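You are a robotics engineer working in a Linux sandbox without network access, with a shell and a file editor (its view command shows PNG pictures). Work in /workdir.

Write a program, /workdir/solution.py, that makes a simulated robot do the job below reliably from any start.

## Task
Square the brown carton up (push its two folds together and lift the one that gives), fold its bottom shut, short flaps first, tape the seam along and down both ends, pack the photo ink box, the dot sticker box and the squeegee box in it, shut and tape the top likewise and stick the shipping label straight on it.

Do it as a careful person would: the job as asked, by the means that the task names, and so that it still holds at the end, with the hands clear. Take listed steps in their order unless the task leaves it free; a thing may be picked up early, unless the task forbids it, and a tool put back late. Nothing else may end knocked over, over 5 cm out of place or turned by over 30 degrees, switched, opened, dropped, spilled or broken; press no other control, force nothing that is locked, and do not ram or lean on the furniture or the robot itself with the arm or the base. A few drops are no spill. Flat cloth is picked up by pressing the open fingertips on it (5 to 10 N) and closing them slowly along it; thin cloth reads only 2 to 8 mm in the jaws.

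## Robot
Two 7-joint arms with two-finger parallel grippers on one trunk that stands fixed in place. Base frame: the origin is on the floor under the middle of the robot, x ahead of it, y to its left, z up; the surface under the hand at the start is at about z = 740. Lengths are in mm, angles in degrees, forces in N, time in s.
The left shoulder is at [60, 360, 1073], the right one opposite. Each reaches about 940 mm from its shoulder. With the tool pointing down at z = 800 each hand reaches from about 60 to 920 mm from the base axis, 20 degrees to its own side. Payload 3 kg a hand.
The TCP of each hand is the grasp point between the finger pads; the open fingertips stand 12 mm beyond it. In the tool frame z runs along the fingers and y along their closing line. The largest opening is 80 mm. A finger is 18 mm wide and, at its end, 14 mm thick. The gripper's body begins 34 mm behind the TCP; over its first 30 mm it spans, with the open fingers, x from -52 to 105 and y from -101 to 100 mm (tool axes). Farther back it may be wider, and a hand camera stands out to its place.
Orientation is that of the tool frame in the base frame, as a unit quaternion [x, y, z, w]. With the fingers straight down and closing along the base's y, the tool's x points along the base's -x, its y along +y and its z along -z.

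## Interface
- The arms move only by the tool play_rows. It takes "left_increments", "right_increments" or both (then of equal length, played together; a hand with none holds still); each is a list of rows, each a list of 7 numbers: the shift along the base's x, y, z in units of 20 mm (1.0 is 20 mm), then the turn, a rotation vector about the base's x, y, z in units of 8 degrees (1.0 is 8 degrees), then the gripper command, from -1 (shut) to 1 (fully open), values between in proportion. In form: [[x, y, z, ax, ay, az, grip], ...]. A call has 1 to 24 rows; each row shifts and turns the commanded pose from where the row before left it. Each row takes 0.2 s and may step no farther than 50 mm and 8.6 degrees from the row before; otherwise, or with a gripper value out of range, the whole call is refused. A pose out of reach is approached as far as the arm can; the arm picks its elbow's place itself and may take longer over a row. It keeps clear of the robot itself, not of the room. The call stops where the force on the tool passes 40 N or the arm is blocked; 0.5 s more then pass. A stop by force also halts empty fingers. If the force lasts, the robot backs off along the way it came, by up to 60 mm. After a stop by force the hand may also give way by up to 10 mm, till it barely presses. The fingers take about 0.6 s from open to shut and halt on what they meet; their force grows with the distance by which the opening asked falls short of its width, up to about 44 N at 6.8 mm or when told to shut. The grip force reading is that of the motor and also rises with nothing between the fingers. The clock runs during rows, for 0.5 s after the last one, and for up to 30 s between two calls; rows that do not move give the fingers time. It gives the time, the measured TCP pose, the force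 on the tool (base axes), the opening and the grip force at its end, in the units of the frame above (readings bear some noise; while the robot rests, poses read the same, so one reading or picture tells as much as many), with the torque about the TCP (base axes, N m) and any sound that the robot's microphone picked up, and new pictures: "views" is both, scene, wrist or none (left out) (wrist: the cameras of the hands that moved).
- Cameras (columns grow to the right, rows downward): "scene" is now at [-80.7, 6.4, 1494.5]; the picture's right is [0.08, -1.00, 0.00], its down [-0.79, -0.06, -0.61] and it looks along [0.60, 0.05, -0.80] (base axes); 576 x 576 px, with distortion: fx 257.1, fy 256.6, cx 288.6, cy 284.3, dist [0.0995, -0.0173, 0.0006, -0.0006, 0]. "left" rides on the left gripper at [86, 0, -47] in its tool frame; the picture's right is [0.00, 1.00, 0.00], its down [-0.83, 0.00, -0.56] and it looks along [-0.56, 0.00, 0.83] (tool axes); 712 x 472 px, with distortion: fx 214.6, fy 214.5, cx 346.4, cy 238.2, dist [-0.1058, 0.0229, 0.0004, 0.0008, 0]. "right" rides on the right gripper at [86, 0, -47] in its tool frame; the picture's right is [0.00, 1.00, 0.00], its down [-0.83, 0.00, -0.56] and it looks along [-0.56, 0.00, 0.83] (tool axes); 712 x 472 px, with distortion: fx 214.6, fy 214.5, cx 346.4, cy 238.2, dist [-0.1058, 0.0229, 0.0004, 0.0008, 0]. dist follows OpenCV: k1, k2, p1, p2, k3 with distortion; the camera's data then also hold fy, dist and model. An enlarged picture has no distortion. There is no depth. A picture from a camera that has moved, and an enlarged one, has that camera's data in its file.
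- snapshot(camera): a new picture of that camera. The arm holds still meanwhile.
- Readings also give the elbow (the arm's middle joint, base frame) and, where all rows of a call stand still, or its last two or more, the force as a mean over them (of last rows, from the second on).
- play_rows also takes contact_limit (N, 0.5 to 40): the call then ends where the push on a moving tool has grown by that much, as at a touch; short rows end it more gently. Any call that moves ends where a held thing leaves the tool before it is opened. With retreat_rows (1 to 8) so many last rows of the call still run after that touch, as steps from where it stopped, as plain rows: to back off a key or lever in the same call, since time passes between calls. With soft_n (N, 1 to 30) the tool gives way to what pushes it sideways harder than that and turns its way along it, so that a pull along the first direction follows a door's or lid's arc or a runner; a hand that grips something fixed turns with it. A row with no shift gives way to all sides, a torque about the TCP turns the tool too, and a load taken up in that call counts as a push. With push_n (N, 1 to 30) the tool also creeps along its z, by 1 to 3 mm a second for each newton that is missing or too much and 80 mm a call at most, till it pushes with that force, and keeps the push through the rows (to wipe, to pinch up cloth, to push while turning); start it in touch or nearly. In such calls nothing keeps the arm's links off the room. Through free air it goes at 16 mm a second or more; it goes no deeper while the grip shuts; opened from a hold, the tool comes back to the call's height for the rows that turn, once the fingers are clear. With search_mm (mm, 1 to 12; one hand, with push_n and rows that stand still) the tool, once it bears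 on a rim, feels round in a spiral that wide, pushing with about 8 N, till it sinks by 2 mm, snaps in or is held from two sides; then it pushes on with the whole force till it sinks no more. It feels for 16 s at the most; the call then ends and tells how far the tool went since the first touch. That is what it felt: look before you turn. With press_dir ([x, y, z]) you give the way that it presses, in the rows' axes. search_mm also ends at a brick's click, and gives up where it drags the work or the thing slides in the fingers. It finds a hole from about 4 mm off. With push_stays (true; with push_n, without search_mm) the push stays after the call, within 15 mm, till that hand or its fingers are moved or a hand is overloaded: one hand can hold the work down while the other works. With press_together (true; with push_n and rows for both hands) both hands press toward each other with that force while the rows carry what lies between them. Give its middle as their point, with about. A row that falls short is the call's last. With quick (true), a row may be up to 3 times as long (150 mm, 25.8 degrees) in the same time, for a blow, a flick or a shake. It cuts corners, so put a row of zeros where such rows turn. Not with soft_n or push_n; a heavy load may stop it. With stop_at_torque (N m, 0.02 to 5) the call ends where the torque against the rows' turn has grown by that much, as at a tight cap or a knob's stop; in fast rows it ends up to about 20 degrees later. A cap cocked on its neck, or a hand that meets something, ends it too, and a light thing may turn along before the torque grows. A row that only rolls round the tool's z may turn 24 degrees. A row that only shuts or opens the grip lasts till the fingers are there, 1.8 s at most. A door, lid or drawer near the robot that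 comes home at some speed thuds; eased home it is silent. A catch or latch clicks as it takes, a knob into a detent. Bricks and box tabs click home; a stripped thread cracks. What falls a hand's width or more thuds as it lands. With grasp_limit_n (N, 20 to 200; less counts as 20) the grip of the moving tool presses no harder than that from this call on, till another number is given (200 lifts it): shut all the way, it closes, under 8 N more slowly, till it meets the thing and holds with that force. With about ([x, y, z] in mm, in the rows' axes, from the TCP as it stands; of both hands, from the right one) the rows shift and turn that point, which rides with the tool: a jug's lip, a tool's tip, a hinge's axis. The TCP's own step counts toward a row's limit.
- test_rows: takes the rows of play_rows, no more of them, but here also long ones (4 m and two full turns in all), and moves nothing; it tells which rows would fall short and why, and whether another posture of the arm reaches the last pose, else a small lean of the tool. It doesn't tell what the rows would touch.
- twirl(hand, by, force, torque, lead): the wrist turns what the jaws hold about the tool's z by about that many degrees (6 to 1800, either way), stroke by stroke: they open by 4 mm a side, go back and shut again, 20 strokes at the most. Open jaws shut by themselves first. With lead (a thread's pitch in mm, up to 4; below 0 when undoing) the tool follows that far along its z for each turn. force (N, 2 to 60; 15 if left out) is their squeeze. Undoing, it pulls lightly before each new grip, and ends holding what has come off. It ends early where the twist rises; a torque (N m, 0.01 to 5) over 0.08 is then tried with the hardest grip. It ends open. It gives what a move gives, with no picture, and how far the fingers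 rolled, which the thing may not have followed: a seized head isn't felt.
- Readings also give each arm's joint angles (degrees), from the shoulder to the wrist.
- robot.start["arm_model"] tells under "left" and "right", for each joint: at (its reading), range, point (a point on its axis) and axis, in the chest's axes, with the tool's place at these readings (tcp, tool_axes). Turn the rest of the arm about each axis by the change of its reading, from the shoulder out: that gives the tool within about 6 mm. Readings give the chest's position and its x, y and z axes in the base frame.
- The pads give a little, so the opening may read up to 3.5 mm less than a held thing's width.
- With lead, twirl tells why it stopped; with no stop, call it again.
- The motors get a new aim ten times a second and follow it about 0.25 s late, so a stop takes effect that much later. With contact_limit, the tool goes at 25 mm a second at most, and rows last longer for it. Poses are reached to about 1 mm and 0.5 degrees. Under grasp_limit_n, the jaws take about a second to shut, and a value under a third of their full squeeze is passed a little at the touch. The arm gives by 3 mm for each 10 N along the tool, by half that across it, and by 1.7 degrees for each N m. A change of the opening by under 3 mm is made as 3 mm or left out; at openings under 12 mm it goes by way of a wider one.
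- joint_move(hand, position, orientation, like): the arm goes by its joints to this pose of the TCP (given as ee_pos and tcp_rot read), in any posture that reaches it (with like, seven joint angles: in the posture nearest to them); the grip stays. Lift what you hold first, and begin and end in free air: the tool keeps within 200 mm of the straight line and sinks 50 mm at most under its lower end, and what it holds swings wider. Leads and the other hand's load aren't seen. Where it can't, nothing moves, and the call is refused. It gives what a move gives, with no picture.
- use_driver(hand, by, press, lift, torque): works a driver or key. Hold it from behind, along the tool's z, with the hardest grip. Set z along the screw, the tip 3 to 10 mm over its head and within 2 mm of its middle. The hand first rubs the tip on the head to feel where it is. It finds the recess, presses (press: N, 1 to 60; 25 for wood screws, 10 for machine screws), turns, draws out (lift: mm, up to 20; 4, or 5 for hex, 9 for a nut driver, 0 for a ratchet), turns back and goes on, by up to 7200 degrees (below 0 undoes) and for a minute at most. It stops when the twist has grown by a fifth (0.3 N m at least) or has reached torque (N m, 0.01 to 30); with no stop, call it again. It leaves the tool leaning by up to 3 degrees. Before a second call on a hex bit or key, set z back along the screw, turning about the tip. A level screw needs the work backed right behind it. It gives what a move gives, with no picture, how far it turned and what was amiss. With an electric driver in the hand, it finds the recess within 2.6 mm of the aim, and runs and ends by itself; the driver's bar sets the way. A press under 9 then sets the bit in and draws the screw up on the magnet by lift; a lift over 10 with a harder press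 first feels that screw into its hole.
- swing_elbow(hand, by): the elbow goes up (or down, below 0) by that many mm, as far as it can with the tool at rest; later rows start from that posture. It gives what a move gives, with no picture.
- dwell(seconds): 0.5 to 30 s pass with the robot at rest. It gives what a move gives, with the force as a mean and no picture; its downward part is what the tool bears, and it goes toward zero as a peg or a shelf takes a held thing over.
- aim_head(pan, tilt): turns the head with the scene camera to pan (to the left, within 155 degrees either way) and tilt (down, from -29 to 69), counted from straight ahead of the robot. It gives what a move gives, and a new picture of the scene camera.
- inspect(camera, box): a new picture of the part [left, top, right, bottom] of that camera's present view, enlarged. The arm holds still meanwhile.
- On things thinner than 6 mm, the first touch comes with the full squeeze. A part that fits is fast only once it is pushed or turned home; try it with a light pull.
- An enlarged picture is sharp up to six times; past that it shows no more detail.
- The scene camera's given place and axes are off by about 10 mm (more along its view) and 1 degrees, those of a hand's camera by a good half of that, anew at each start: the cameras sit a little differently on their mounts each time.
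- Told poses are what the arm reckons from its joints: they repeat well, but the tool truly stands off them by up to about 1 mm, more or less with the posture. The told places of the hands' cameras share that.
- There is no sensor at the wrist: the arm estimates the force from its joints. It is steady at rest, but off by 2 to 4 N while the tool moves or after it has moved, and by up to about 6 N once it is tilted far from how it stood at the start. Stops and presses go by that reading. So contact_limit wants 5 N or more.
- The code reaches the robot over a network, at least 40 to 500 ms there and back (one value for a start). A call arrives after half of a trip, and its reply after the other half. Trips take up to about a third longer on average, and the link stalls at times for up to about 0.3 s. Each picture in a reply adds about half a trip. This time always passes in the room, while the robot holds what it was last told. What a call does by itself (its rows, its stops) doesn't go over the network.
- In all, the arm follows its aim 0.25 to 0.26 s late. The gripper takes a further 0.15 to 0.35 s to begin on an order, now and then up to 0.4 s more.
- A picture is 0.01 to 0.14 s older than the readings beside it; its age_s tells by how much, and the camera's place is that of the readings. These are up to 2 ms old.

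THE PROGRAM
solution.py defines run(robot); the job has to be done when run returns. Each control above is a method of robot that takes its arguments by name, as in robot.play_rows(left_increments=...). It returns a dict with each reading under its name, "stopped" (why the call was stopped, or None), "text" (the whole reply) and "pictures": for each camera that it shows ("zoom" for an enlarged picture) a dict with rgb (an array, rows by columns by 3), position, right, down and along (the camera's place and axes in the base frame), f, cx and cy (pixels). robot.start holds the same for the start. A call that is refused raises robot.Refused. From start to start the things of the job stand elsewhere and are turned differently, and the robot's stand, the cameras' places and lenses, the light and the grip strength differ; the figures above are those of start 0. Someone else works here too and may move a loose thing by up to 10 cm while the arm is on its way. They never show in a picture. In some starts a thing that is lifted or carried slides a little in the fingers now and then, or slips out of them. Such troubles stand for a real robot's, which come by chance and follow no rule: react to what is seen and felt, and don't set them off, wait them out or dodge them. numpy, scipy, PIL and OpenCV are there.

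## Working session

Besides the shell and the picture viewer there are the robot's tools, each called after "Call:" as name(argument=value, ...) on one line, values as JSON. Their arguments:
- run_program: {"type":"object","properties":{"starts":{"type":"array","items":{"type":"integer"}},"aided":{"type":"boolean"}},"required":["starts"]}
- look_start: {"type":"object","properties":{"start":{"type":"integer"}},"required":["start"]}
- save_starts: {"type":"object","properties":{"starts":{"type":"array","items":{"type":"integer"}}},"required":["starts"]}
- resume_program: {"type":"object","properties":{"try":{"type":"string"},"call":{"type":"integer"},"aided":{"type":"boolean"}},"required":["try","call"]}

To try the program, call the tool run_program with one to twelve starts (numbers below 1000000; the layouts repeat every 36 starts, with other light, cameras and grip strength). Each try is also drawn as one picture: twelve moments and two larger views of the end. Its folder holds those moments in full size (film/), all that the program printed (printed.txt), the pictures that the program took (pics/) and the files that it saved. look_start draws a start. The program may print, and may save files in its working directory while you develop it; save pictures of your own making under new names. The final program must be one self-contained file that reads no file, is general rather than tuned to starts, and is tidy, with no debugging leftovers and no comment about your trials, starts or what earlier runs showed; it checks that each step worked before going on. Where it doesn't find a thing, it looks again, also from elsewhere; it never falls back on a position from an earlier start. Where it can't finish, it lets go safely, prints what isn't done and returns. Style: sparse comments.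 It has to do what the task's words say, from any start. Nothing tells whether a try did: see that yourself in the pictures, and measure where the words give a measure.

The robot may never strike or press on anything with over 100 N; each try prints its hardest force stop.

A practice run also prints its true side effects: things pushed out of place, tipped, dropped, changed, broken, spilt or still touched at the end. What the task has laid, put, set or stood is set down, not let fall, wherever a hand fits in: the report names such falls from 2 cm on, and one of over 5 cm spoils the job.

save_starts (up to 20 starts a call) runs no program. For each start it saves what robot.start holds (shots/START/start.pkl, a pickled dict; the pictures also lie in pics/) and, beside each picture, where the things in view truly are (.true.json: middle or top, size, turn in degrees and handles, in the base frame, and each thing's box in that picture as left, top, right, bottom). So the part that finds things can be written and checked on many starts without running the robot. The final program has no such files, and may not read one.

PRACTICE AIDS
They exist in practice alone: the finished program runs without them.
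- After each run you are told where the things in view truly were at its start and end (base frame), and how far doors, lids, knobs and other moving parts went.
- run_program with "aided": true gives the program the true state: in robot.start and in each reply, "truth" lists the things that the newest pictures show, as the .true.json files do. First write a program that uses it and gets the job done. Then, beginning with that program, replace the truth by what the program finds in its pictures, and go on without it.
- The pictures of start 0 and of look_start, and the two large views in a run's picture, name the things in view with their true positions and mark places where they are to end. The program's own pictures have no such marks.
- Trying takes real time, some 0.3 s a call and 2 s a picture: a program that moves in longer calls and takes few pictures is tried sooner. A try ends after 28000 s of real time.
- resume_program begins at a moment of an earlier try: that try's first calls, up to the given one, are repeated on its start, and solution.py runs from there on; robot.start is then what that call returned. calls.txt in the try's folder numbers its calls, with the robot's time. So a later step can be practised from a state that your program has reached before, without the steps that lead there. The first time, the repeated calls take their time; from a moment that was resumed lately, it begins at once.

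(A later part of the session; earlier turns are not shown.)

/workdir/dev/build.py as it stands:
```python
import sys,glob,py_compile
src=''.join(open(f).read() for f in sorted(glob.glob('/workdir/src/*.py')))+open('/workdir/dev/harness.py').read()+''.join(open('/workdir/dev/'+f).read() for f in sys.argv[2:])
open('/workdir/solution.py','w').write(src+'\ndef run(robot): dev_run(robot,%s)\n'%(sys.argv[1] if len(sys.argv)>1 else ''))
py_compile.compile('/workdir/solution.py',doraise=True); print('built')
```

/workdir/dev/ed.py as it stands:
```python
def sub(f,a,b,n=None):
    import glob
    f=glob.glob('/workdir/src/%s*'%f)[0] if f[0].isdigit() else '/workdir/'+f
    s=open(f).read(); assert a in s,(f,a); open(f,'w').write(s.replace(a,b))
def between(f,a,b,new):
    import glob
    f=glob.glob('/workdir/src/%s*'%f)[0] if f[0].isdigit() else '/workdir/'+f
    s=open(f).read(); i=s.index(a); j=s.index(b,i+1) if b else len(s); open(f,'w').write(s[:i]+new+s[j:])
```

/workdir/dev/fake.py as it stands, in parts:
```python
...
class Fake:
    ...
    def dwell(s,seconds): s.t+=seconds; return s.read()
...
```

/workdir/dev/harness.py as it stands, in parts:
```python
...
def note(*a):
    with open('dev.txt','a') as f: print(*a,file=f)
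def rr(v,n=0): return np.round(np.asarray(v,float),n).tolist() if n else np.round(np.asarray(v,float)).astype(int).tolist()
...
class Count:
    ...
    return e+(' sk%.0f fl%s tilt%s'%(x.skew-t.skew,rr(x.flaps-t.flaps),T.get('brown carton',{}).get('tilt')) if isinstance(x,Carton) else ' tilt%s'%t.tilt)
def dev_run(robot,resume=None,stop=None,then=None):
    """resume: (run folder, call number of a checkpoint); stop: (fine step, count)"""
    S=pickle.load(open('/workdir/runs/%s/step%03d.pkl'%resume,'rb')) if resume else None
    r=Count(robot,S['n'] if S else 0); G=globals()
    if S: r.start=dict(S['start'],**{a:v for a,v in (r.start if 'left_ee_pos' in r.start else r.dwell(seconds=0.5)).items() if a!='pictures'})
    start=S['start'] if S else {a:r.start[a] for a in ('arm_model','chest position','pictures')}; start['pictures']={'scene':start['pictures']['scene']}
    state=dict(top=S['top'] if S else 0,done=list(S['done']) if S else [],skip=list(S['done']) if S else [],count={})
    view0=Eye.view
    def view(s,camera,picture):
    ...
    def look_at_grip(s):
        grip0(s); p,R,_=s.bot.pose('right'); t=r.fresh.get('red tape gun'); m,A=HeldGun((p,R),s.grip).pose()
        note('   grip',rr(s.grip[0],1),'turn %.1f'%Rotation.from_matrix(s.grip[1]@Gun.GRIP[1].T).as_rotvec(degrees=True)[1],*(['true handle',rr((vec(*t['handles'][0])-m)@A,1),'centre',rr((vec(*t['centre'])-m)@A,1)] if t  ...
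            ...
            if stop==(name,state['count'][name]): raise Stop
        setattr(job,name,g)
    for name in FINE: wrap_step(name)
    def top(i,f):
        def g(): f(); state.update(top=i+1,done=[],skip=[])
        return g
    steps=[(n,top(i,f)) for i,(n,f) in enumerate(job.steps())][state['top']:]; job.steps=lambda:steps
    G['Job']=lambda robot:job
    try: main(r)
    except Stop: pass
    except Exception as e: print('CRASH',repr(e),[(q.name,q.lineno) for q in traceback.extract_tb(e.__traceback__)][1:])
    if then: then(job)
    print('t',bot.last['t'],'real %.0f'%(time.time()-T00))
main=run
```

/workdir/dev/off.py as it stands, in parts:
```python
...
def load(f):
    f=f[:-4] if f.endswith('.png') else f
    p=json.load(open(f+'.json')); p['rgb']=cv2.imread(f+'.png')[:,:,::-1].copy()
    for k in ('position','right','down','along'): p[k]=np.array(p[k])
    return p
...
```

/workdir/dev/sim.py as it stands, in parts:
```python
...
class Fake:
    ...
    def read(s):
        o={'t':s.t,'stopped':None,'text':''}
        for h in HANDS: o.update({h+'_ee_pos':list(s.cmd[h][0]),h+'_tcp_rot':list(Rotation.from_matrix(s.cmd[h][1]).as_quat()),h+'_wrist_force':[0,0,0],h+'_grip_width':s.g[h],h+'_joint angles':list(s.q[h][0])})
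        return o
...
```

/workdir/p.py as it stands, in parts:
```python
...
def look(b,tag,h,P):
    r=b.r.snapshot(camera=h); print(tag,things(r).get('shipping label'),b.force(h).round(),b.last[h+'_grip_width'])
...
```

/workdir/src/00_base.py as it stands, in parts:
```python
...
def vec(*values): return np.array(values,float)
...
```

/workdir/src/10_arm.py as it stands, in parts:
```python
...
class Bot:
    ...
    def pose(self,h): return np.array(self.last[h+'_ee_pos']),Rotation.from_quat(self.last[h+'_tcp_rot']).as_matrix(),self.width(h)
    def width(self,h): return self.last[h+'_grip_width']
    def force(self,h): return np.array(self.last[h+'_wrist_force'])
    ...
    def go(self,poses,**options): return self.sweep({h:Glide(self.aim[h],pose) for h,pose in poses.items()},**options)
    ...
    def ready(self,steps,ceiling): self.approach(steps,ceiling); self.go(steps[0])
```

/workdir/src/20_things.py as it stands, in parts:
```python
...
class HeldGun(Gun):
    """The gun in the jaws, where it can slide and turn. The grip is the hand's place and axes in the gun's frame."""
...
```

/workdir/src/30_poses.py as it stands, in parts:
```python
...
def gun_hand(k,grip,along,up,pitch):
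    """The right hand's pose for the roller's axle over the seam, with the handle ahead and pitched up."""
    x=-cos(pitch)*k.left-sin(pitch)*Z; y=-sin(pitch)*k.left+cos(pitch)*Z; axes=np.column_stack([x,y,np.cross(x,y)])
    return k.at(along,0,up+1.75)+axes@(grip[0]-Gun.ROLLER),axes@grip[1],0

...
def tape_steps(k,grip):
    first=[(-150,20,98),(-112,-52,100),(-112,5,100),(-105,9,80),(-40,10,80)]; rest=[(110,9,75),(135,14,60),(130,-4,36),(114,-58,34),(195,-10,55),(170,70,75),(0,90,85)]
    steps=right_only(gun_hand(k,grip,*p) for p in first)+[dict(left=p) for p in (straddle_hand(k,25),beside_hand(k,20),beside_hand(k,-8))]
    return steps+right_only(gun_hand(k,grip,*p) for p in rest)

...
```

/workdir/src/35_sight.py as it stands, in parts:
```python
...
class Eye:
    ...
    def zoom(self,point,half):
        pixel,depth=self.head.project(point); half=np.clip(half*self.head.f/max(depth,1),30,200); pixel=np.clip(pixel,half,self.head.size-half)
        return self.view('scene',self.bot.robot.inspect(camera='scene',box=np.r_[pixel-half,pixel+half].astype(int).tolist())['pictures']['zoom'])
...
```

```bash
cd /workdir; for d in runs/069_*; do echo $d $(grep -E "^   grip" $d/dev.txt | sed 's/true.*//; s/ *grip//' | tr -d '\n'); done; python3 - <<'EOF'
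import pickle,glob
for d in sorted(glob.glob('/workdir/runs/069_*')):
    o=[]
    for f in sorted(glob.glob(d+'/step*.pkl')):
        S=pickle.load(open(f,'rb'))
        if S['done'] and S['done'][-1] in('take_gun','tape'): o.append((S['last']['right_grip_force'],S['last']['right_grip_width']))
    print(d[-3:],o[:4])
EOF
sed -n '/^== fold_long/,/^== take_gun/p' runs/069_start102/dev.txt | head -14 | cut -c1-150;  sed -n '/^== fold_long/,/^== take_gun/p' runs/069_start106/dev.txt | head -14 | cut -c1-150
```

```text
runs/069_start100 [37.0, 0.0, -0.4] turn -9.8 [36.9, 0.0, -1.8] turn -7.6 [38.1, 0.0, 0.2] turn -10.3 [38.1, 0.0, -1.5] turn -8.7 [36.5, 0.0, -1.8] turn -7.4
runs/069_start101 [36.1, 0.0, -1.4] turn 0.3
runs/069_start102 [36.1, 0.0, 0.5] turn -10.7 [35.7, 0.0, -0.2] turn -9.7 [36.1, 0.0, -0.1] turn -9.7 [35.7, 0.0, 1.4] turn -11.9 [35.8, 0.0, 1.9] turn -12.6
runs/069_start104 [37.0, 0.0, 0.2] turn 0.0
runs/069_start106 [36.9, 0.0, -0.3] turn -0.3 [37.1, 0.0, -1.5] turn 0.1
runs/069_start107 [35.0, 0.0, -0.9] turn -10.5
runs/069_start110 [37.5, 0.0, -0.1] turn -0.6 [38.3, 0.0, 0.8] turn 1.0
runs/069_start116 [34.6, 0.0, -4.3] turn -0.4 [34.8, 0.0, -2.7] turn -0.0
100 [(21.1, 22.0), (21.1, 22.0), (21.2, 22.0), (21.0, 22.0)]
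101 [(35.6, 21.9), (35.2, 21.9)]
102 [(20.3, 22.0), (20.7, 22.0), (21.0, 22.0), (20.5, 22.0)]
104 [(30.7, 21.9), (31.2, 21.9)]
106 [(41.5, 21.8), (41.0, 21.8), (40.8, 21.8), (40.6, 21.8)]
107 [(22.6, 21.8), (23.3, 21.8), (22.7, 21.8)]
110 [(30.0, 22.0), (29.6, 22.0), (29.2, 22.0), (30.0, 22.0)]
116 [(34.0, 21.8), (34.9, 21.8), (34.3, 21.8), (34.5, 21.8)]
== fold_long call 173 real 530 inv [581.9, -225.5] yaw-63.9 sk88 [90, 90, 90, 90]
   look 176 tape gun [864.0, -528.5] yaw49.5 moved [0, 0] 0 | 242/0 sure no truth
   plan 20 ('left', 'right') l:-25 r:g20
177 play t263 move_gun:949 r[817, -582, 984] e[-0.2, 1.2, 0.4] F[2, 1, 0] M[-0.13, 0.13, 0.2] w59.6 q[6, 56, -51, 70, 88, 80, 74]  
   look 180 tape gun [863.8, -528.4] yaw49.7 moved [0, 0] 0 | 258/0 sure no truth
181 play t265 move_gun:949 r[817, -583, 812] e[-0.3, 0.7, 0.9] F[2, 0, 0] M[0.01, 0.1, 0.35] w59.6 q[1, 70, -43, 66, 95, 72, 65]  
   look 184 tape gun [863.6, -527.8] yaw50.0 moved [0, 1] 0 | 292/0 sure no truth
185 play t269 move_gun:950 r[844, -550, 770] e[-0.5, 0.8, 0.9] F[2, 0, -1] M[0.08, 0.09, 0.35] w59.6 q[1, 78, -42, 57, 98, 69, 68]  
186 play t271 move_gun:950 r[844, -550, 770] e[-0.2, 1.1, 0.6] F[1, 0, 0] M[0.0, 0.07, 0.26] w22.0 q[1, 78, -42, 57, 98, 69, 68]  
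187 play t273 move_gun:951 r[816, -558, 770] e[0.5, 0.9, 0.8] F[4, 0, 1] M[0.0, 0.27, 0.37] w22.0 q[3, 73, -41, 67, 98, 69, 63]  
188 play t274 move_gun:951 r[816, -558, 770] e[0.3, 1.0, 1.0] F[3, 0, 1] M[-0.1, 0.29, 0.41] w59.9 q[3, 72, -41, 67, 98, 69, 63]  
189 play t276 move_gun:951 r[788, -590, 812] e[0.1, 1.1, 0.9] F[2, 0, 0] M[-0.1, 0.15, 0.29] w59.9 q[4, 67, -45, 75, 96, 74, 61]  
   look 192 tape gun [835.1, -535.7] yaw49.3 moved [0, 1] 0 | 279/0 sure no truth
   plan 20 ('left', 'right') l:-25 r:g20
== fold_long call 125 real 427 inv [616.7, -190.8] yaw-61.1 sk88 [90, 90, 90, 90]
   look 128 tape gun [901.4, -492.3] yaw49.8 moved [0, 0] 0 | 287/0 sure no truth
   plan 17 ('left', 'right') l:-25 r:g17
129 play t222 move_gun:949 r[851, -544, 990] e[0.6, -0.5, 0.3] F[-1, 1, -1] M[0.09, -0.03, 0.01] w60.0 q[3, 50, -35, 71, 79, 64, 71]  
   look 132 tape gun [901.2, -492.0] yaw49.8 moved [0, 0] 0 | 289/0 sure no truth
133 play t226 move_gun:949 r[850, -544, 814] e[0.1, -1.1, 0.3] F[-1, 2, -1] M[0.02, -0.16, 0.01] w60.0 q[-2, 66, -28, 66, 87, 56, 61]  
   look 136 tape gun [900.8, -491.7] yaw50.1 moved [0, 0] 0 | 293/0 sure no truth
137 play t231 move_gun:950 r[882, -516, 772] e[0.4, -1.1, 0.3] F[-2, -2, 2] M[0.13, -0.1, -0.05] w60.0 q[-3, 76, -26, 52, 86, 54, 66]  
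138 play t233 move_gun:950 r[881, -515, 773] e[-0.3, -0.4, 1.4] F[-2, 0, 4] M[0.26, 0.16, 0.01] w22.3 q[-3, 76, -26, 51, 86, 54, 67]  
139 play t235 move_gun:951 r[825, -531, 774] e[0.8, 0.1, 1.8] F[1, 0, 3] M[0.37, -0.22, -0.17] w21.8 q[0, 65, -27, 73, 91, 54, 54]  
140 play t237 move_gun:951 r[824, -531, 774] e[0.5, 0.2, 2.1] F[-2, -1, -2] M[0.26, -0.39, 0.1] w60.0 q[0, 65, -27, 73, 91, 54, 54]  
141 play t239 move_gun:951 r[792, -560, 814] e[0.2, -0.8, 0.0] F[-1, -1, -1] M[0.26, -0.08, 0.08] w60.0 q[-1, 57, -28, 82, 89, 57, 51]  
   look 144 tape gun [852.6, -502.0] yaw48.5 moved [9, 6] -1 | 267/0 sure no truth
   plan 15 ('left', 'right') l:-25 r:g15
```

```bash
cd /workdir; for s in 106 104 102; do echo $s; sed -n '/^== take_gun/,/^== tape/p' runs/069_start$s/dev.txt | sed -n '1,/^== tape/p' | sed -n '/grip/,$p' | grep -v " l\[" | sed -n 3,13p | sed 's/ q\[.*\]//; s/play t[0-9]* //' | cut -c1-130; done; python3 - <<'EOF'
import pickle,glob
o=[]
for d in sorted(glob.glob('/workdir/runs/06[4-8]_*')):
    g=0
    for f in sorted(glob.glob(d+'/look*.pkl'))[6:]:
        S=pickle.load(open(f,'rb'))
        if S['tag']=='held gun': o.append((d[-12:].split('start')[1],S['last']['right_grip_force'],[l.split('angle')[1].strip() for l in open(d+'/dev.txt') if 'held gun handle' in l])); break
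print(o)
EOF
```

```text
106
168 tape:986 r[714, -367, 1055] e[-0.9, 0.1, -0.1] F[-1, -1, -5] M[0.09, -0.34, 0.06] w21.8  
169 roll:979 r[703, -348, 1064] e[0.7, -2.9, 0.3] F[2, -7, -6] M[-0.71, -0.75, 0.13] w22.1 rip 
170 roll:979 r[701, -345, 1115] e[-0.4, -1.6, 0.2] F[-2, -3, -5] M[-0.3, -0.67, -0.16] w22.1 rip 
171 roll:979 r[662, -273, 1132] e[-0.4, 0.1, 1.9] F[-2, -2, 1] M[0.27, -0.18, 0.18] w21.8  
172 tape:993 r[662, -273, 1132] e[-0.5, 0.3, 3.9] F[-2, -3, 7] M[0.22, -0.15, 0.18] w21.8  
173 roll:979 r[634, -221, 1132] e[-0.2, -0.4, 3.6] F[0, -1, 8] M[-0.03, -0.28, -0.02] w21.8 rip 
177 roll:979 r[554, -77, 1128] e[-0.8, 0.7, 0.0] F[-2, 0, -5] M[0.15, -0.31, -0.02] w21.8 rip, rip, rip 
178 tape:998 r[490, 38, 1055] e[-2.4, 2.9, 0.4] F[-5, 3, -4] M[0.85, 0.11, 0.09] w21.8 rip 
179 roll:979 r[490, 37, 1013] e[-3.0, 2.7, 0.3] F[-4, 6, -2] M[0.97, 0.45, 0.1] w22.1 rip 
180 tape:1000 r[487, 45, 1027] e[-0.3, -0.0, 0.4] F[-2, 0, -5] M[0.45, -0.07, 0.17] w22.1  
181 tape:1000 r[481, 55, 1090] e[-0.7, 0.2, 0.1] F[-2, 0, -5] M[0.42, -0.02, 0.08] w22.1  
104
164 tape:986 r[668, -407, 1055] e[-0.2, 1.1, 0.4] F[-4, 2, -4] M[-0.35, 0.01, -0.13] w21.9  
165 roll:979 r[657, -387, 1065] e[0.8, -2.4, 1.2] F[-1, -3, -4] M[-1.18, -0.77, -0.39] w22.0 rip 
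166 roll:979 r[656, -385, 1116] e[0.5, -1.3, 0.9] F[-2, 0, -4] M[-0.67, -0.24, -0.39] w22.2 rip, rip 
167 roll:979 r[620, -311, 1133] e[0.2, 0.7, 2.3] F[-3, 1, 3] M[-0.34, -0.05, -0.12] w21.9  
168 tape:993 r[619, -311, 1132] e[-0.4, 1.0, 4.2] F[-3, 1, 8] M[-0.33, -0.12, -0.15] w21.9  
169 roll:979 r[592, -259, 1133] e[0.1, -0.3, 4.5] F[-2, 1, 8] M[-0.44, -0.2, -0.24] w21.9 rip 
173 roll:979 r[518, -113, 1129] e[0.1, -0.1, 0.5] F[-3, 2, -4] M[-0.04, 0.03, -0.25] w21.9 rip, rip, rip 
174 tape:998 r[459, 4, 1055] e[-0.8, 1.8, 0.5] F[-6, 5, -5] M[0.72, 0.43, -0.1] w22.2 rip 
175 roll:979 r[459, 2, 1013] e[-0.8, 1.2, 0.6] F[-6, 8, -4] M[0.58, 0.41, -0.29] w22.4 rip 
176 tape:1000 r[456, 11, 1027] e[1.0, -0.4, 0.6] F[-3, 3, -4] M[0.04, 0.19, -0.44] w22.4  
177 tape:1000 r[450, 22, 1090] e[0.2, 0.0, 0.4] F[-3, 2, -5] M[-0.01, 0.08, -0.3] w22.2  
102
215 tape:986 r[670, -407, 1057] e[0.3, 0.6, 1.1] F[0, -1, -4] M[0.08, -0.06, 0.31] w22.0  
216 roll:979 r[659, -386, 1065] e[0.4, -1.9, 0.4] F[5, -5, -5] M[-0.6, -0.16, 0.31] w22.3  
217 roll:979 r[658, -383, 1116] e[-0.6, -0.2, 0.4] F[2, -2, -4] M[-0.26, -0.08, 0.39] w22.5  
218 roll:979 r[622, -310, 1133] e[-0.6, 0.3, 1.9] F[3, -3, 3] M[0.16, 0.18, 0.45] w22.0 rip 
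219 tape:993 r[622, -310, 1133] e[-1.2, 0.9, 3.7] F[3, -2, 6] M[0.07, 0.18, 0.42] w22.0  
220 tape:993 r[622, -310, 1133] e[-0.9, 0.4, 4.9] F[2, -2, 10] M[0.08, 0.3, 0.33] w22.0  
221 roll:979 r[596, -257, 1133] e[-0.7, -0.2, 5.0] F[3, -3, 10] M[-0.21, 0.21, 0.24] w22.0 rip 
225 roll:979 r[524, -110, 1128] e[-0.7, 0.3, 0.1] F[3, -1, -2] M[0.34, 0.53, 0.44] w22.0 rip, rip, rip 
226 tape:998 r[467, 9, 1056] e[-1.2, 2.6, 1.3] F[2, 1, -5] M[0.56, 0.51, 0.17] w22.3  
227 roll:979 r[468, 7, 1013] e[-0.9, 2.5, 0.8] F[4, 2, -4] M[0.5, 0.55, 0.08] w22.7  
228 tape:1000 r[463, 16, 1028] e[-0.1, 0.6, 1.1] F[3, -2, -3] M[0.32, 0.4, 0.3] w22.7  
[('33', 41.2, ['0.3']), ('5', 44.4, ['-0.0', '-0.2']), ('12', 40.8, ['-8.6']), ('18', 44.9, ['-0.1']), ('20', 25.0, ['-11.1']), ('27', 29.5, ['-0.9']), ('31', 25.7, ['-11.8']), ('10', 40.7, ['-0.6']), ('48', 34.6, ['-0.8']), ('56', 40.0, ['-1.6', '-0.2']), ('67', 33.4, ['-4.1'])]
```

```bash
cd /workdir; for s in 102 107 101; do echo $s; grep -B7 -A2 "left the tool; the" runs/069_start$s/dev.txt | grep -v TROUBLE | sed 's/ q\[[^]]*\]//; s/play //; s/stopped in.*/STOP/' | cut -c1-150; done; grep seek runs/069_start10[127]/dev.txt | grep -E "squee|dot|gun" | awk '!s[$0]++' | cut -c15-140 | head -20
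```

```text
102
597 t895 tape:1001 l[626, -157, 958] e[-0.4, 0.3, -0.2] F[1, 3, 3] M[-0.16, 0.02, 0.04] w0.0  
598 t897 tape:1001 l[567, -41, 1033] e[-0.8, -0.2, -1.1] F[0, 2, 4] M[-0.02, -0.09, 0.06] w0.0  
== tape call 598 real 2081 inv [586.1, -225.9] yaw-63.3 sk88 [90, 90, 84, 90]
   plan 20 ('left', 'right') l:-25 r:j21
599 join t902 park_gun:1005 r[790, -572, 1027] e[0.6, 0.0, -1.5] F[0, 0, -3] M[-0.57, 0.32, 0.24] w22.0  
600 t904 park_gun:1005 r[789, -571, 1022] e[-0.0, 0.6, 1.6] F[1, -1, -3] M[-0.21, 0.18, 0.29] w22.0  
601 t906 park_gun:1006 r[847, -518, 882] e[-1.0, -0.2, 0.9] F[0, -1, -4] M[-0.38, 0.17, 0.23] w22.0  
602 t907 park_gun:1006 r[873, -494, 822] e[-4.1, -3.5, 11.3] F[1, 0, 0] M[-0.06, 0.03, 0.2] w0.0  STOP
603 t909 let_go:1252 r[844, -522, 876] e[0.5, 0.1, 0.1] F[0, 0, 0] M[0.0, 0.0, 0.18] w0.0  
   plan 20 ('left', 'right') l:j22 r:j25
107
268 t476 pick:1096 r[476, 156, 946] e[-0.9, -0.0, -0.3] F[-1, -1, -1] M[0.01, -0.21, -0.05] w79.9  
   look 271 dot sticker box [476.0, 154.4] yaw84.7 moved [0, 0] 0 | 132/0 sure err[0.4, 0.1] -0.3 tilt0
272 t479 pick:1097 r[476, 156, 846] e[-0.5, -0.4, 0.3] F[-1, -1, 1] M[0.06, -0.15, 0.0] w79.9  
   look 275 dot sticker box [476.2, 154.2] yaw84.9 moved [0, 0] 0 | 117/0 sure err[0.2, -0.1] -0.1 tilt0
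276 t482 pick:1098 r[476, 156, 810] e[-0.7, -0.1, -0.6] F[-2, 1, 3] M[-0.22, -0.22, -0.07] w79.9  
277 t484 pick:1098 r[476, 156, 776] e[-0.3, 0.1, -0.0] F[0, 0, 3] M[-0.16, -0.04, 0.09] w79.9  
278 t486 pick:1098 r[476, 156, 776] e[-0.3, 0.1, 0.1] F[0, 0, 4] M[-0.16, -0.03, 0.09] w55.9  
279 t488 pick:1100 r[476, 156, 881] e[-0.7, 0.1, -4.9] F[-1, 1, 0] M[-0.08, -0.18, -0.14] w0.0  STOP
280 t490 let_go:1252 r[474, 142, 949] e[-0.4, 0.3, 0.4] F[-1, -1, 1] M[0.18, -0.16, -0.03] w0.0  
   plan 20 ('left', 'right') l:g25 r:j25
--
409 t679 take_gun:962 r[853, -321, 768] e[0.4, -0.6, -1.2] F[0, -1, -1] M[0.14, -0.06, 0.12] w59.9  
410 t682 take_gun:962 r[853, -321, 768] e[-0.1, -0.3, -1.2] F[-1, 0, 0] M[-0.04, -0.31, -0.11] w21.8  
411 t685 take_gun:964 r[853, -321, 799] e[0.1, -0.7, -0.4] F[-1, -2, -3] M[-0.29, 0.02, 0.0] w21.8  
412 t688 take_gun:964 r[774, -411, 1048] e[-0.4, 0.2, -0.6] F[0, 1, -5] M[-0.41, 0.11, -0.14] w21.8  
== take_gun call 412 real 1367 upr [563.8, -78.3] yaw-60.7 sk94 [90, 90, 89, 91]
   plan 18 ('left', 'right') l:-20 r:g18
413 t695 tape:984 r[666, -263, 1117] e[-0.4, -0.9, 2.1] F[2, -1, 0] M[-0.06, -0.07, -0.24] w22.9  
414 t696 tape:984 r[667, -262, 1110] e[0.2, -0.0, 50.2] F[2, -1, 0] M[-0.08, 0.03, 0.08] w0.0 thud STOP
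415 t698 let_go:1252 l[553, 15, 911] e[-1.1, -1.1, 5.0] F[-1, -2, 0] M[0.38, -0.22, 0.08] w70.7  
   plan 20 ('left', 'right') l:j22 r:j25
101
37 t63 pick:1096 r[715, 62, 881] e[1.0, 0.3, 0.9] F[-1, 5, 1] M[-0.54, -0.41, -0.1] w79.5  
   look 40 squeegee box [714.4, 66.9] yaw84.9 moved [0, -3] 0 | 92/0 sure err[0.1, -1.4] -0.1 tilt0
41 t66 pick:1097 r[714, 59, 830] e[0.7, 0.1, 1.2] F[1, 5, 3] M[-0.6, -0.06, 0.17] w79.5  
   look 44 squeegee box [714.4, 66.1] yaw84.9 moved [0, -1] 0 | 75/0 sure err[-0.7, -1.4] -0.1 tilt0
45 t68 pick:1098 r[714, 59, 795] e[0.6, 0.6, 1.0] F[1, 4, 3] M[-0.59, -0.03, 0.14] w79.5  
46 t70 pick:1098 r[715, 58, 760] e[1.0, 0.2, 0.7] F[-1, 4, 1] M[-0.44, -0.09, 0.18] w79.5  
47 t72 pick:1098 r[715, 58, 760] e[1.1, 0.3, 1.0] F[0, 4, 1] M[-0.49, -0.07, 0.21] w52.4  
48 t73 pick:1100 r[715, 58, 865] e[1.0, 0.2, -4.1] F[0, 4, 3] M[-0.6, -0.09, -0.06] w0.0  STOP
49 t75 let_go:1252 r[711, 18, 920] e[-0.3, -0.7, 0.4] F[1, 6, 2] M[-0.61, -0.02, -0.02] w0.0  
   plan 20 None l:g24 r:g21
101/dev.txt:   seek dot sticker box ([514, -15, 51, 58, 56, 38], 'err[0.2, 0.3] -0.4 tilt0')
101/dev.txt:   seek squeegee box ([719, 53, 79, 90, 54, 24], 'err[0.8, -0.2] 0.0 tilt0')
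101/dev.txt:   seek tape gun ([865, -458, 50], 'no truth')
101/dev.txt:   seek dot sticker box ([514, -15, 51, 58, 56, 38], 'err[-0.1, -0.0] -0.1 tilt0')
101/dev.txt:   seek squeegee box ([743, 33, 11, 90, 54, 24], 'err[0.5, 0.3] -0.3 tilt0')
101/dev.txt:   seek dot sticker box ([514, -15, 51, 58, 56, 38], 'err[0.2, 0.2] -0.2 tilt0')
101/dev.txt:   seek squeegee box ([743, 33, 11, 90, 54, 24], 'err[0.5, 0.4] -0.1 tilt0')
101/dev.txt:   seek tape gun ([868, -454, 49], 'no truth')
101/dev.txt:   seek dot sticker box ([514, -15, 51, 58, 56, 38], 'err[0.2, 0.3] -0.3 tilt0')
101/dev.txt:   seek squeegee box ([743, 34, 11, 90, 54, 24], 'err[0.5, 0.4] -0.1 tilt0')
101/dev.txt:   seek tape gun ([868, -453, 49], 'no truth')
101/dev.txt:   seek dot sticker box ([514, -15, 51, 58, 56, 38], 'err[0.2, 0.2] -0.3 tilt0')
101/dev.txt:   seek squeegee box ([743, 34, 11, 90, 54, 24], 'err[0.5, 0.5] 0.1 tilt0')
101/dev.txt:   seek squeegee box ([743, 34, 11, 90, 54, 24], 'err[0.5, 0.5] -0.1 tilt0')
102/dev.txt:   seek dot sticker box ([476, 41, 60, 58, 56, 38], 'err[1.6, -0.8] 0.1 tilt0')
102/dev.txt:   seek squeegee box ([774, -91, 34, 90, 54, 24], 'err[1.3, -0.5] -0.0 tilt0')
102/dev.txt:   seek tape gun ([839, -532, 47], 'no truth')
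102/dev.txt:   seek dot sticker box ([475, 41, 60, 58, 56, 38], 'err[1.5, -0.8] 0.4 tilt0')
102/dev.txt:   seek squeegee box ([774, -91, 34, 90, 54, 24], 'err[1.1, -0.5] 0.2 tilt0')
102/dev.txt:   seek tape gun ([841, -528, 46], 'no truth')
```

```bash
cd /workdir; cat > /tmp/v.py <<'EOF'
import pickle,glob,numpy as np,cv2
from PIL import Image
ims=[]
for f in sorted(glob.glob('/workdir/runs/069_start106/look*.pkl')):
    d=pickle.load(open(f,'rb'))
    if d['tag'] in('take_gun','move_gun','tape'):
        print(f[-7:-4],d['tag'],end='; ')
        ims.append((f[-7:-4],dict(d['shots'])))
D=dict(ims); k=[x for x,_ in ims]
W=Image.new('RGB',(1424,944))
W.paste(Image.fromarray(D[k[1]]['right']['rgb']),(0,0)); W.paste(Image.fromarray(D[k[2]]['right']['rgb']),(712,0))
W.paste(Image.fromarray(D[k[0]]['scene']['rgb']).resize((472,472)),(0,472)); W.paste(Image.fromarray(D[k[6]]['scene']['rgb']).resize((472,472)),(472,472)); W.paste(Image.fromarray(D[k[6]]['left']['rgb']).crop((120,0,592,472)),(944,472))
W.save('/workdir/pics/m.png')
EOF
python3 /tmp/v.py
```

```text
128 take_gun; 132 move_gun; 136 move_gun; 144 move_gun; 149 take_gun; 153 take_gun; 166 tape; 420 take_gun; 424 take_gun; 428 take_gun; 439 tape; 484 move_gun; 488 move_gun; 496 move_gun; 
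```

View /workdir/pics/m.png

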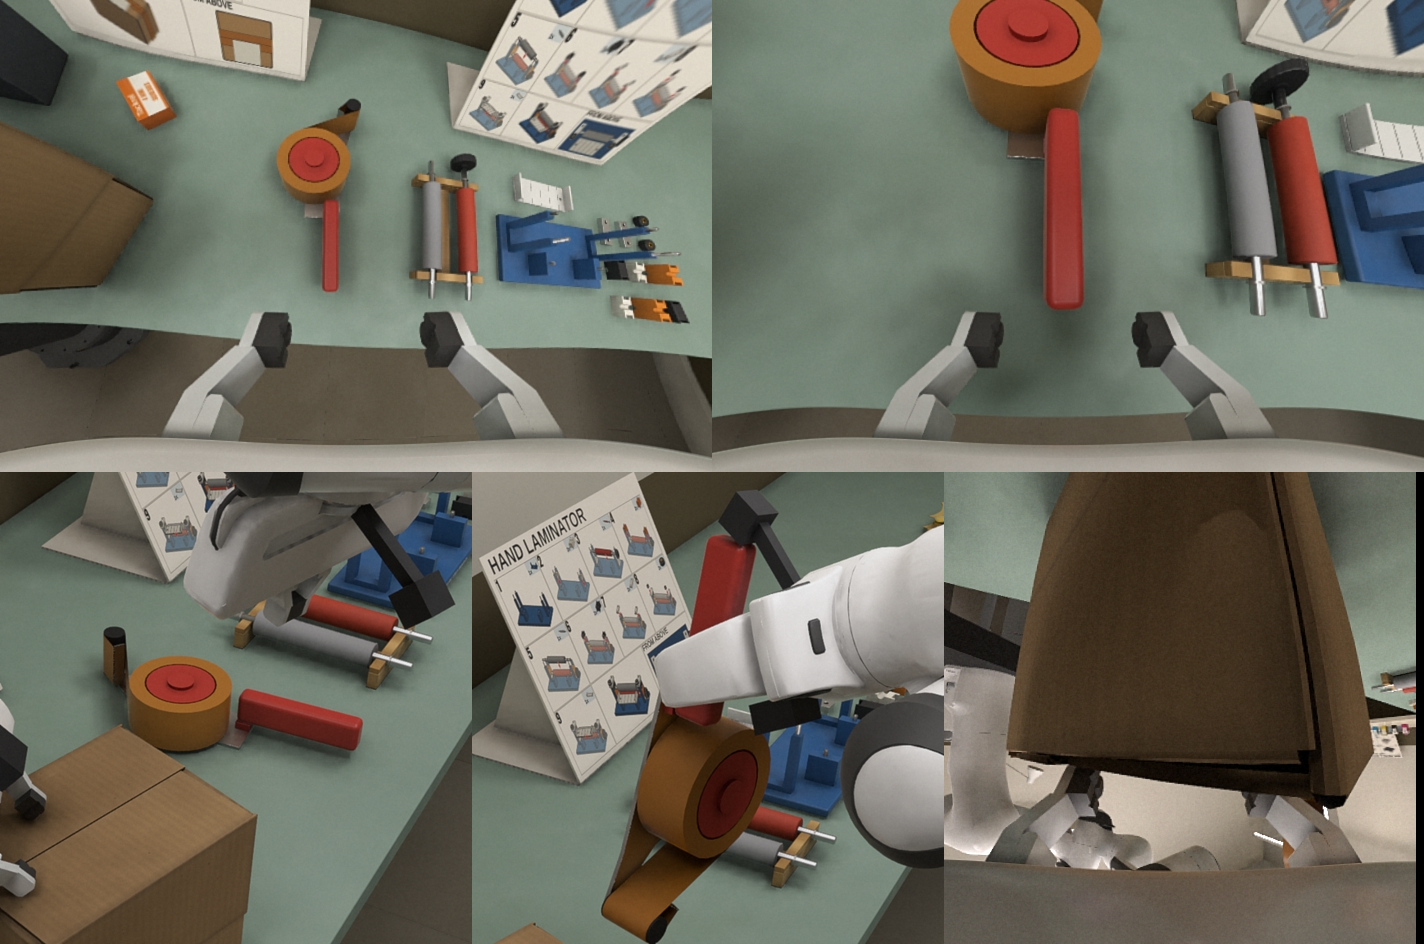

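```bash
cd /workdir
python3 - <<'EOF'
exec(open('/workdir/dev/ed.py').read())
sub('dev/harness.py','def dev_run(robot,resume=None,stop=None,then=None):','def dev_run(robot,resume=None,stop=None,then=None,only=None):')
sub('dev/harness.py','    try: main(r)','    try: only(job) if only else main(r)')
EOF
cat > dev/x_pry.py <<'EOF'
def gun_state(job,tag):
    bot=job.bot; r=bot.robot; d=r.dwell(seconds=0.5); bot.last=d; r.fresh={}; job.eye.zoom(bot.pose('right')[0]-Z*100,200); t=r.fresh.get('red tape gun'); k=job.carton
    m,A=HeldGun(bot.pose('right'),job.grip).pose(); s=''
    if t:
        h,c=(vec(*t['handles'][0])-m)@A,(vec(*t['centre'])-m)@A; s='h%s c%s'%(rr(h,1),rr(c,1))
    note('   ##',tag,'Fa%.1f Fz%.1f M%.2f w%.1f ea%.1f'%(bot.force('right')@k.left,bot.force('right')[2],np.array(d['right_torque'])@k.far,bot.width('right'),(bot.pose('right')[0]-bot.aim['right'][0])@k.left),s,d.get('heard',''))
def pry(job):
    bot=job.bot; k=job.carton
    def gun(*where): return dict(right=gun_hand(k,job.grip,*where))
    bot.ready(tape_steps(k,job.grip),job.ceiling); job.look_at_grip()
    bot.go(gun(-150,20,98)); bot.go(gun(-135,-50,100),hold=2); gun_state(job,'free')
    for over in (0,4,8,12,16,22,28,36,44):
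        bot.go(gun(-120.5+over,-50,100),step=4); gun_state(job,over)
    for over in (20,0,-15):
        bot.go(gun(-120.5+over,-50,100),step=4); gun_state(job,over)
    job.look(k)
EOF
grep "^== " runs/069_start102/dev.txt | head -9 | cut -c1-40 | tr '\n' ';'; python3 dev/build.py "resume=('069_start102',$(grep '^== take_gun' runs/069_start102/dev.txt | head -1 | cut -d' ' -f4)),only=pry" x_pry.py
```

```text
== survey call 18 real 60 lyi [598.3, -2;== drag call 32 real 105 lyi [600.3, -29;== tidy call 82 real 248 lyi [600.3, -29;== open_up call 101 real 307 lyi [641.7,;== stand call 119 real 358 inv [615.9, -;== square call 137 real 425 inv [578.6, ;== fold_short call 148 real 458 inv [580;== fold_long call 173 real 530 inv [581.;== take_gun call 206 real 646 inv [581.9;built
```

Call:
resume_program(try="069_start102", call=206, aided=true)

```text
start 102: the program ran to its end; ended at 344 s after 50 calls; force stops 0; side effects: order back bottom is still touched; order front bottom is still touched; order gun is still touched; picture: runs/070_start102/film.png
truly, at the start (base frame, mm): brown carton middle [598.0, -209.0, 742.0], turned -45.0 degrees; photo ink box middle [434.0, -140.0, 761.0], turned -49.0 degrees; brown carton inside top [566.0, -240.0, 818.0], turned -45.0 degrees; dot sticker box middle [474.0, 40.0, 759.0], turned 60.0 degrees; squeegee box middle [771.0, -83.0, 752.0], turned 123.0 degrees; shipping label middle [583.0, 46.0, 815.0], turned -45.0 degrees; label feeder middle [602.0, 64.0, 777.0], turned -45.0 degrees; brown carton back bottom flap middle [641.0, -377.0, 751.0], turned to 0.0 degrees (shut 90.0, open 0.0); brown carton front bottom flap middle [535.0, -271.0, 742.0], turned to 0.0 degrees (shut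 90.0, open 0.0); brown carton back wall middle [703.0, -315.0, 751.0], turned to 178.0 degrees (shut 90.0, open 0.0); brown carton left bottom flap middle [516.0, -247.0, 748.0], turned to 0.0 degrees (shut 90.0, open 0.0); light switch rocker middle [908.0, 200.0, 1193.0], turned to 7.0 degrees (shut -7.0, open 7.0); brown carton left wall middle [576.0, -187.0, 748.0], turned to 2.0 degrees (shut 90.0, open 0.0); carton leaflet middle [950.0, -4.0, 873.0], turned -45.0 degrees; brown carton left top flap middle [636.0, -127.0, 748.0], turned to 0.0 degrees (shut 90.0, open 0.0); brown carton back top flap middle [766.0, -252.0, 751.0], turned to 0.0 degrees (shut 90.0, open 0.0)
truly, at the end (base frame, mm): brown carton middle [510.0, -256.0, 866.0], turned -64.0 degrees; photo ink box middle [405.0, -117.0, 761.0], turned -121.0 degrees; brown carton inside top [579.0, -223.0, 911.0], turned -64.0 degrees; dot sticker box middle [474.0, 40.0, 759.0], turned 60.0 degrees; squeegee box middle [773.0, -91.0, 752.0], turned -146.0 degrees; shipping label middle [583.0, 46.0, 815.0], turned -45.0 degrees; brown carton left bottom flap middle [549.0, -165.0, 913.0], turned to 90.0 degrees (shut 90.0, open 0.0); brown carton back bottom flap middle [616.0, -211.0, 917.0], turned to 90.3 degrees (shut 90.0, open 0.0); brown carton front bottom flap middle [544.0, -240.0, 917.0], turned to 90.3 degrees (shut 90.0, open 0.0); brown carton left wall middle [533.0, -130.0, 866.0], turned to 87.4 degrees (shut 90.0, open 0.0); red tape gun middle [674.0, -413.0, 997.0], turned 117.0 degrees; brown carton back wall middle [651.0, -194.0, 866.0], turned to 92.6 degrees (shut 90.0, open 0.0); brown carton right bottom flap middle [612.0, -286.0, 913.0], turned to 90.0 degrees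 (shut 90.0, open 0.0); brown carton left top flap middle [533.0, -130.0, 781.0], turned to 0.0 degrees (shut 90.0, open 0.0); brown carton right wall middle [628.0, -321.0, 866.0], turned to 87.4 degrees (shut 90.0, open 0.0); brown carton back top flap middle [649.0, -195.0, 778.0], turned to 2.7 degrees (shut 90.0, open 0.0)
truly, parts that move: brown carton back bottom flap turns from 90 (shut) to 0 (open) degrees: 0 at the start, -1.8 to 90.3 on the way, 90.3 at the end; brown carton front bottom flap turns from 90 (shut) to 0 (open) degrees: 0 at the start, -3.1 to 90.3 on the way, 90.3 at the end; brown carton back wall turns from 90 (shut) to 0 (open) degrees: 178 at the start, 46.4 to 178 on the way, 92.6 at the end; brown carton left bottom flap turns from 90 (shut) to 0 (open) degrees: 0 at the start, -3.4 to 125.4 on the way, 90 at the end; light switch rocker turns from -7 (shut) to 7 (open) degrees: 7 at the start, 7 to 7 on the way, 7 at the end; brown carton left wall turns from 90 (shut) to 0 (open) degrees: 2 at the start, 2 to 133.6 on the way, 87.4 at the end; brown carton left top flap turns from 90 (shut) to 0 (open) degrees: 0 at the start, 0 to 0 on the way, 0 at the end; brown carton back top flap turns from 90 (shut) to 0 (open) degrees: 0 at the start, 0 to 3.1 on the way, 2.7 at the end
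t 343.6 real 380
```

```bash
cd /workdir; wc -l src/*.py; grep '##' runs/070_start102/dev.txt | head -80; cat dev/x_pry.py
```

```text
   93 src/00_base.py
  239 src/10_arm.py
  110 src/20_things.py
   93 src/30_poses.py
  230 src/35_sight.py
  170 src/40_job.py
   88 src/50_tape.py
  160 src/60_pack.py
   30 src/70_label.py
   74 src/90_run.py
 1287 total
   ## free Fa-0.1 Fz-3.8 M0.06 w22.0 ea0.1 h[-0.4, 0.3, 0.2] c[93.1, 16.7, -1.3] 
   ## 0 Fa-2.4 Fz-4.3 M-0.07 w22.0 ea-0.2 h[-0.0, 0.3, -0.3] c[93.4, 17.4, -1.4] 
   ## 4 Fa-5.1 Fz-4.3 M-0.32 w22.0 ea-1.3 h[0.2, 0.0, 0.2] c[93.6, 17.4, -1.4] 
   ## 8 Fa-4.9 Fz-4.9 M-0.66 w22.1 ea-1.6 h[0.5, -0.5, -0.0] c[93.8, 18.1, -0.8] 
   ## 12 Fa-5.4 Fz-3.5 M-0.66 w22.5 ea-1.9 h[0.7, -0.6, -0.7] c[93.9, 18.9, -2.0] 
   ## 16 Fa-6.0 Fz-4.7 M-0.68 w22.9 ea-1.9 h[0.7, -2.4, -0.2] c[93.4, 20.2, -1.2] 
   ## 22 Fa-6.6 Fz-3.2 M-0.74 w23.6 ea-1.9 h[0.9, -3.1, -0.6] c[93.3, 21.6, -1.5] 
   ## 28 Fa-6.7 Fz-3.1 M-0.86 w24.1 ea-2.2 h[1.3, -3.6, -0.5] c[92.4, 23.1, -1.3] 
   ## 36 Fa-6.7 Fz-3.0 M-0.81 w25.2 ea-2.4 h[2.4, -5.0, -0.4] c[92.0, 25.3, -0.4] 
   ## 44 Fa-7.6 Fz-3.0 M-0.81 w26.3 ea-2.5 h[3.0, -6.4, -1.1] c[92.1, 27.1, -0.7] 
   ## 20 Fa-3.1 Fz-3.4 M-0.46 w23.8 ea-0.5 h[3.8, -2.8, -1.6] c[94.8, 23.0, -0.1] 
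   ## 0 Fa-0.6 Fz-3.6 M-0.17 w22.0 ea-0.1 h[4.3, 0.2, -0.5] c[97.7, 17.8, -0.2] 
   ## -15 Fa-0.2 Fz-3.7 M-0.02 w22.0 ea0.1 h[4.3, 0.1, -0.7] c[97.7, 17.4, 0.4] 
def gun_state(job,tag):
    bot=job.bot; r=bot.robot; d=r.dwell(seconds=0.5); bot.last=d; r.fresh={}; job.eye.zoom(bot.pose('right')[0]-Z*100,200); t=r.fresh.get('red tape gun'); k=job.carton
    m,A=HeldGun(bot.pose('right'),job.grip).pose(); s=''
    if t:
        h,c=(vec(*t['handles'][0])-m)@A,(vec(*t['centre'])-m)@A; s='h%s c%s'%(rr(h,1),rr(c,1))
    note('   ##',tag,'Fa%.1f Fz%.1f M%.2f w%.1f ea%.1f'%(bot.force('right')@k.left,bot.force('right')[2],np.array(d['right_torque'])@k.far,bot.width('right'),(bot.pose('right')[0]-bot.aim['right'][0])@k.left),s,d.get('heard',''))
def pry(job):
    bot=job.bot; k=job.carton
    def gun(*where): return dict(right=gun_hand(k,job.grip,*where))
    bot.ready(tape_steps(k,job.grip),job.ceiling); job.look_at_grip()
    bot.go(gun(-150,20,98)); bot.go(gun(-135,-50,100),hold=2); gun_state(job,'free')
    for over in (0,4,8,12,16,22,28,36,44):
        bot.go(gun(-120.5+over,-50,100),step=4); gun_state(job,over)
    for over in (20,0,-15):
        bot.go(gun(-120.5+over,-50,100),step=4); gun_state(job,over)
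    job.look(k)
```

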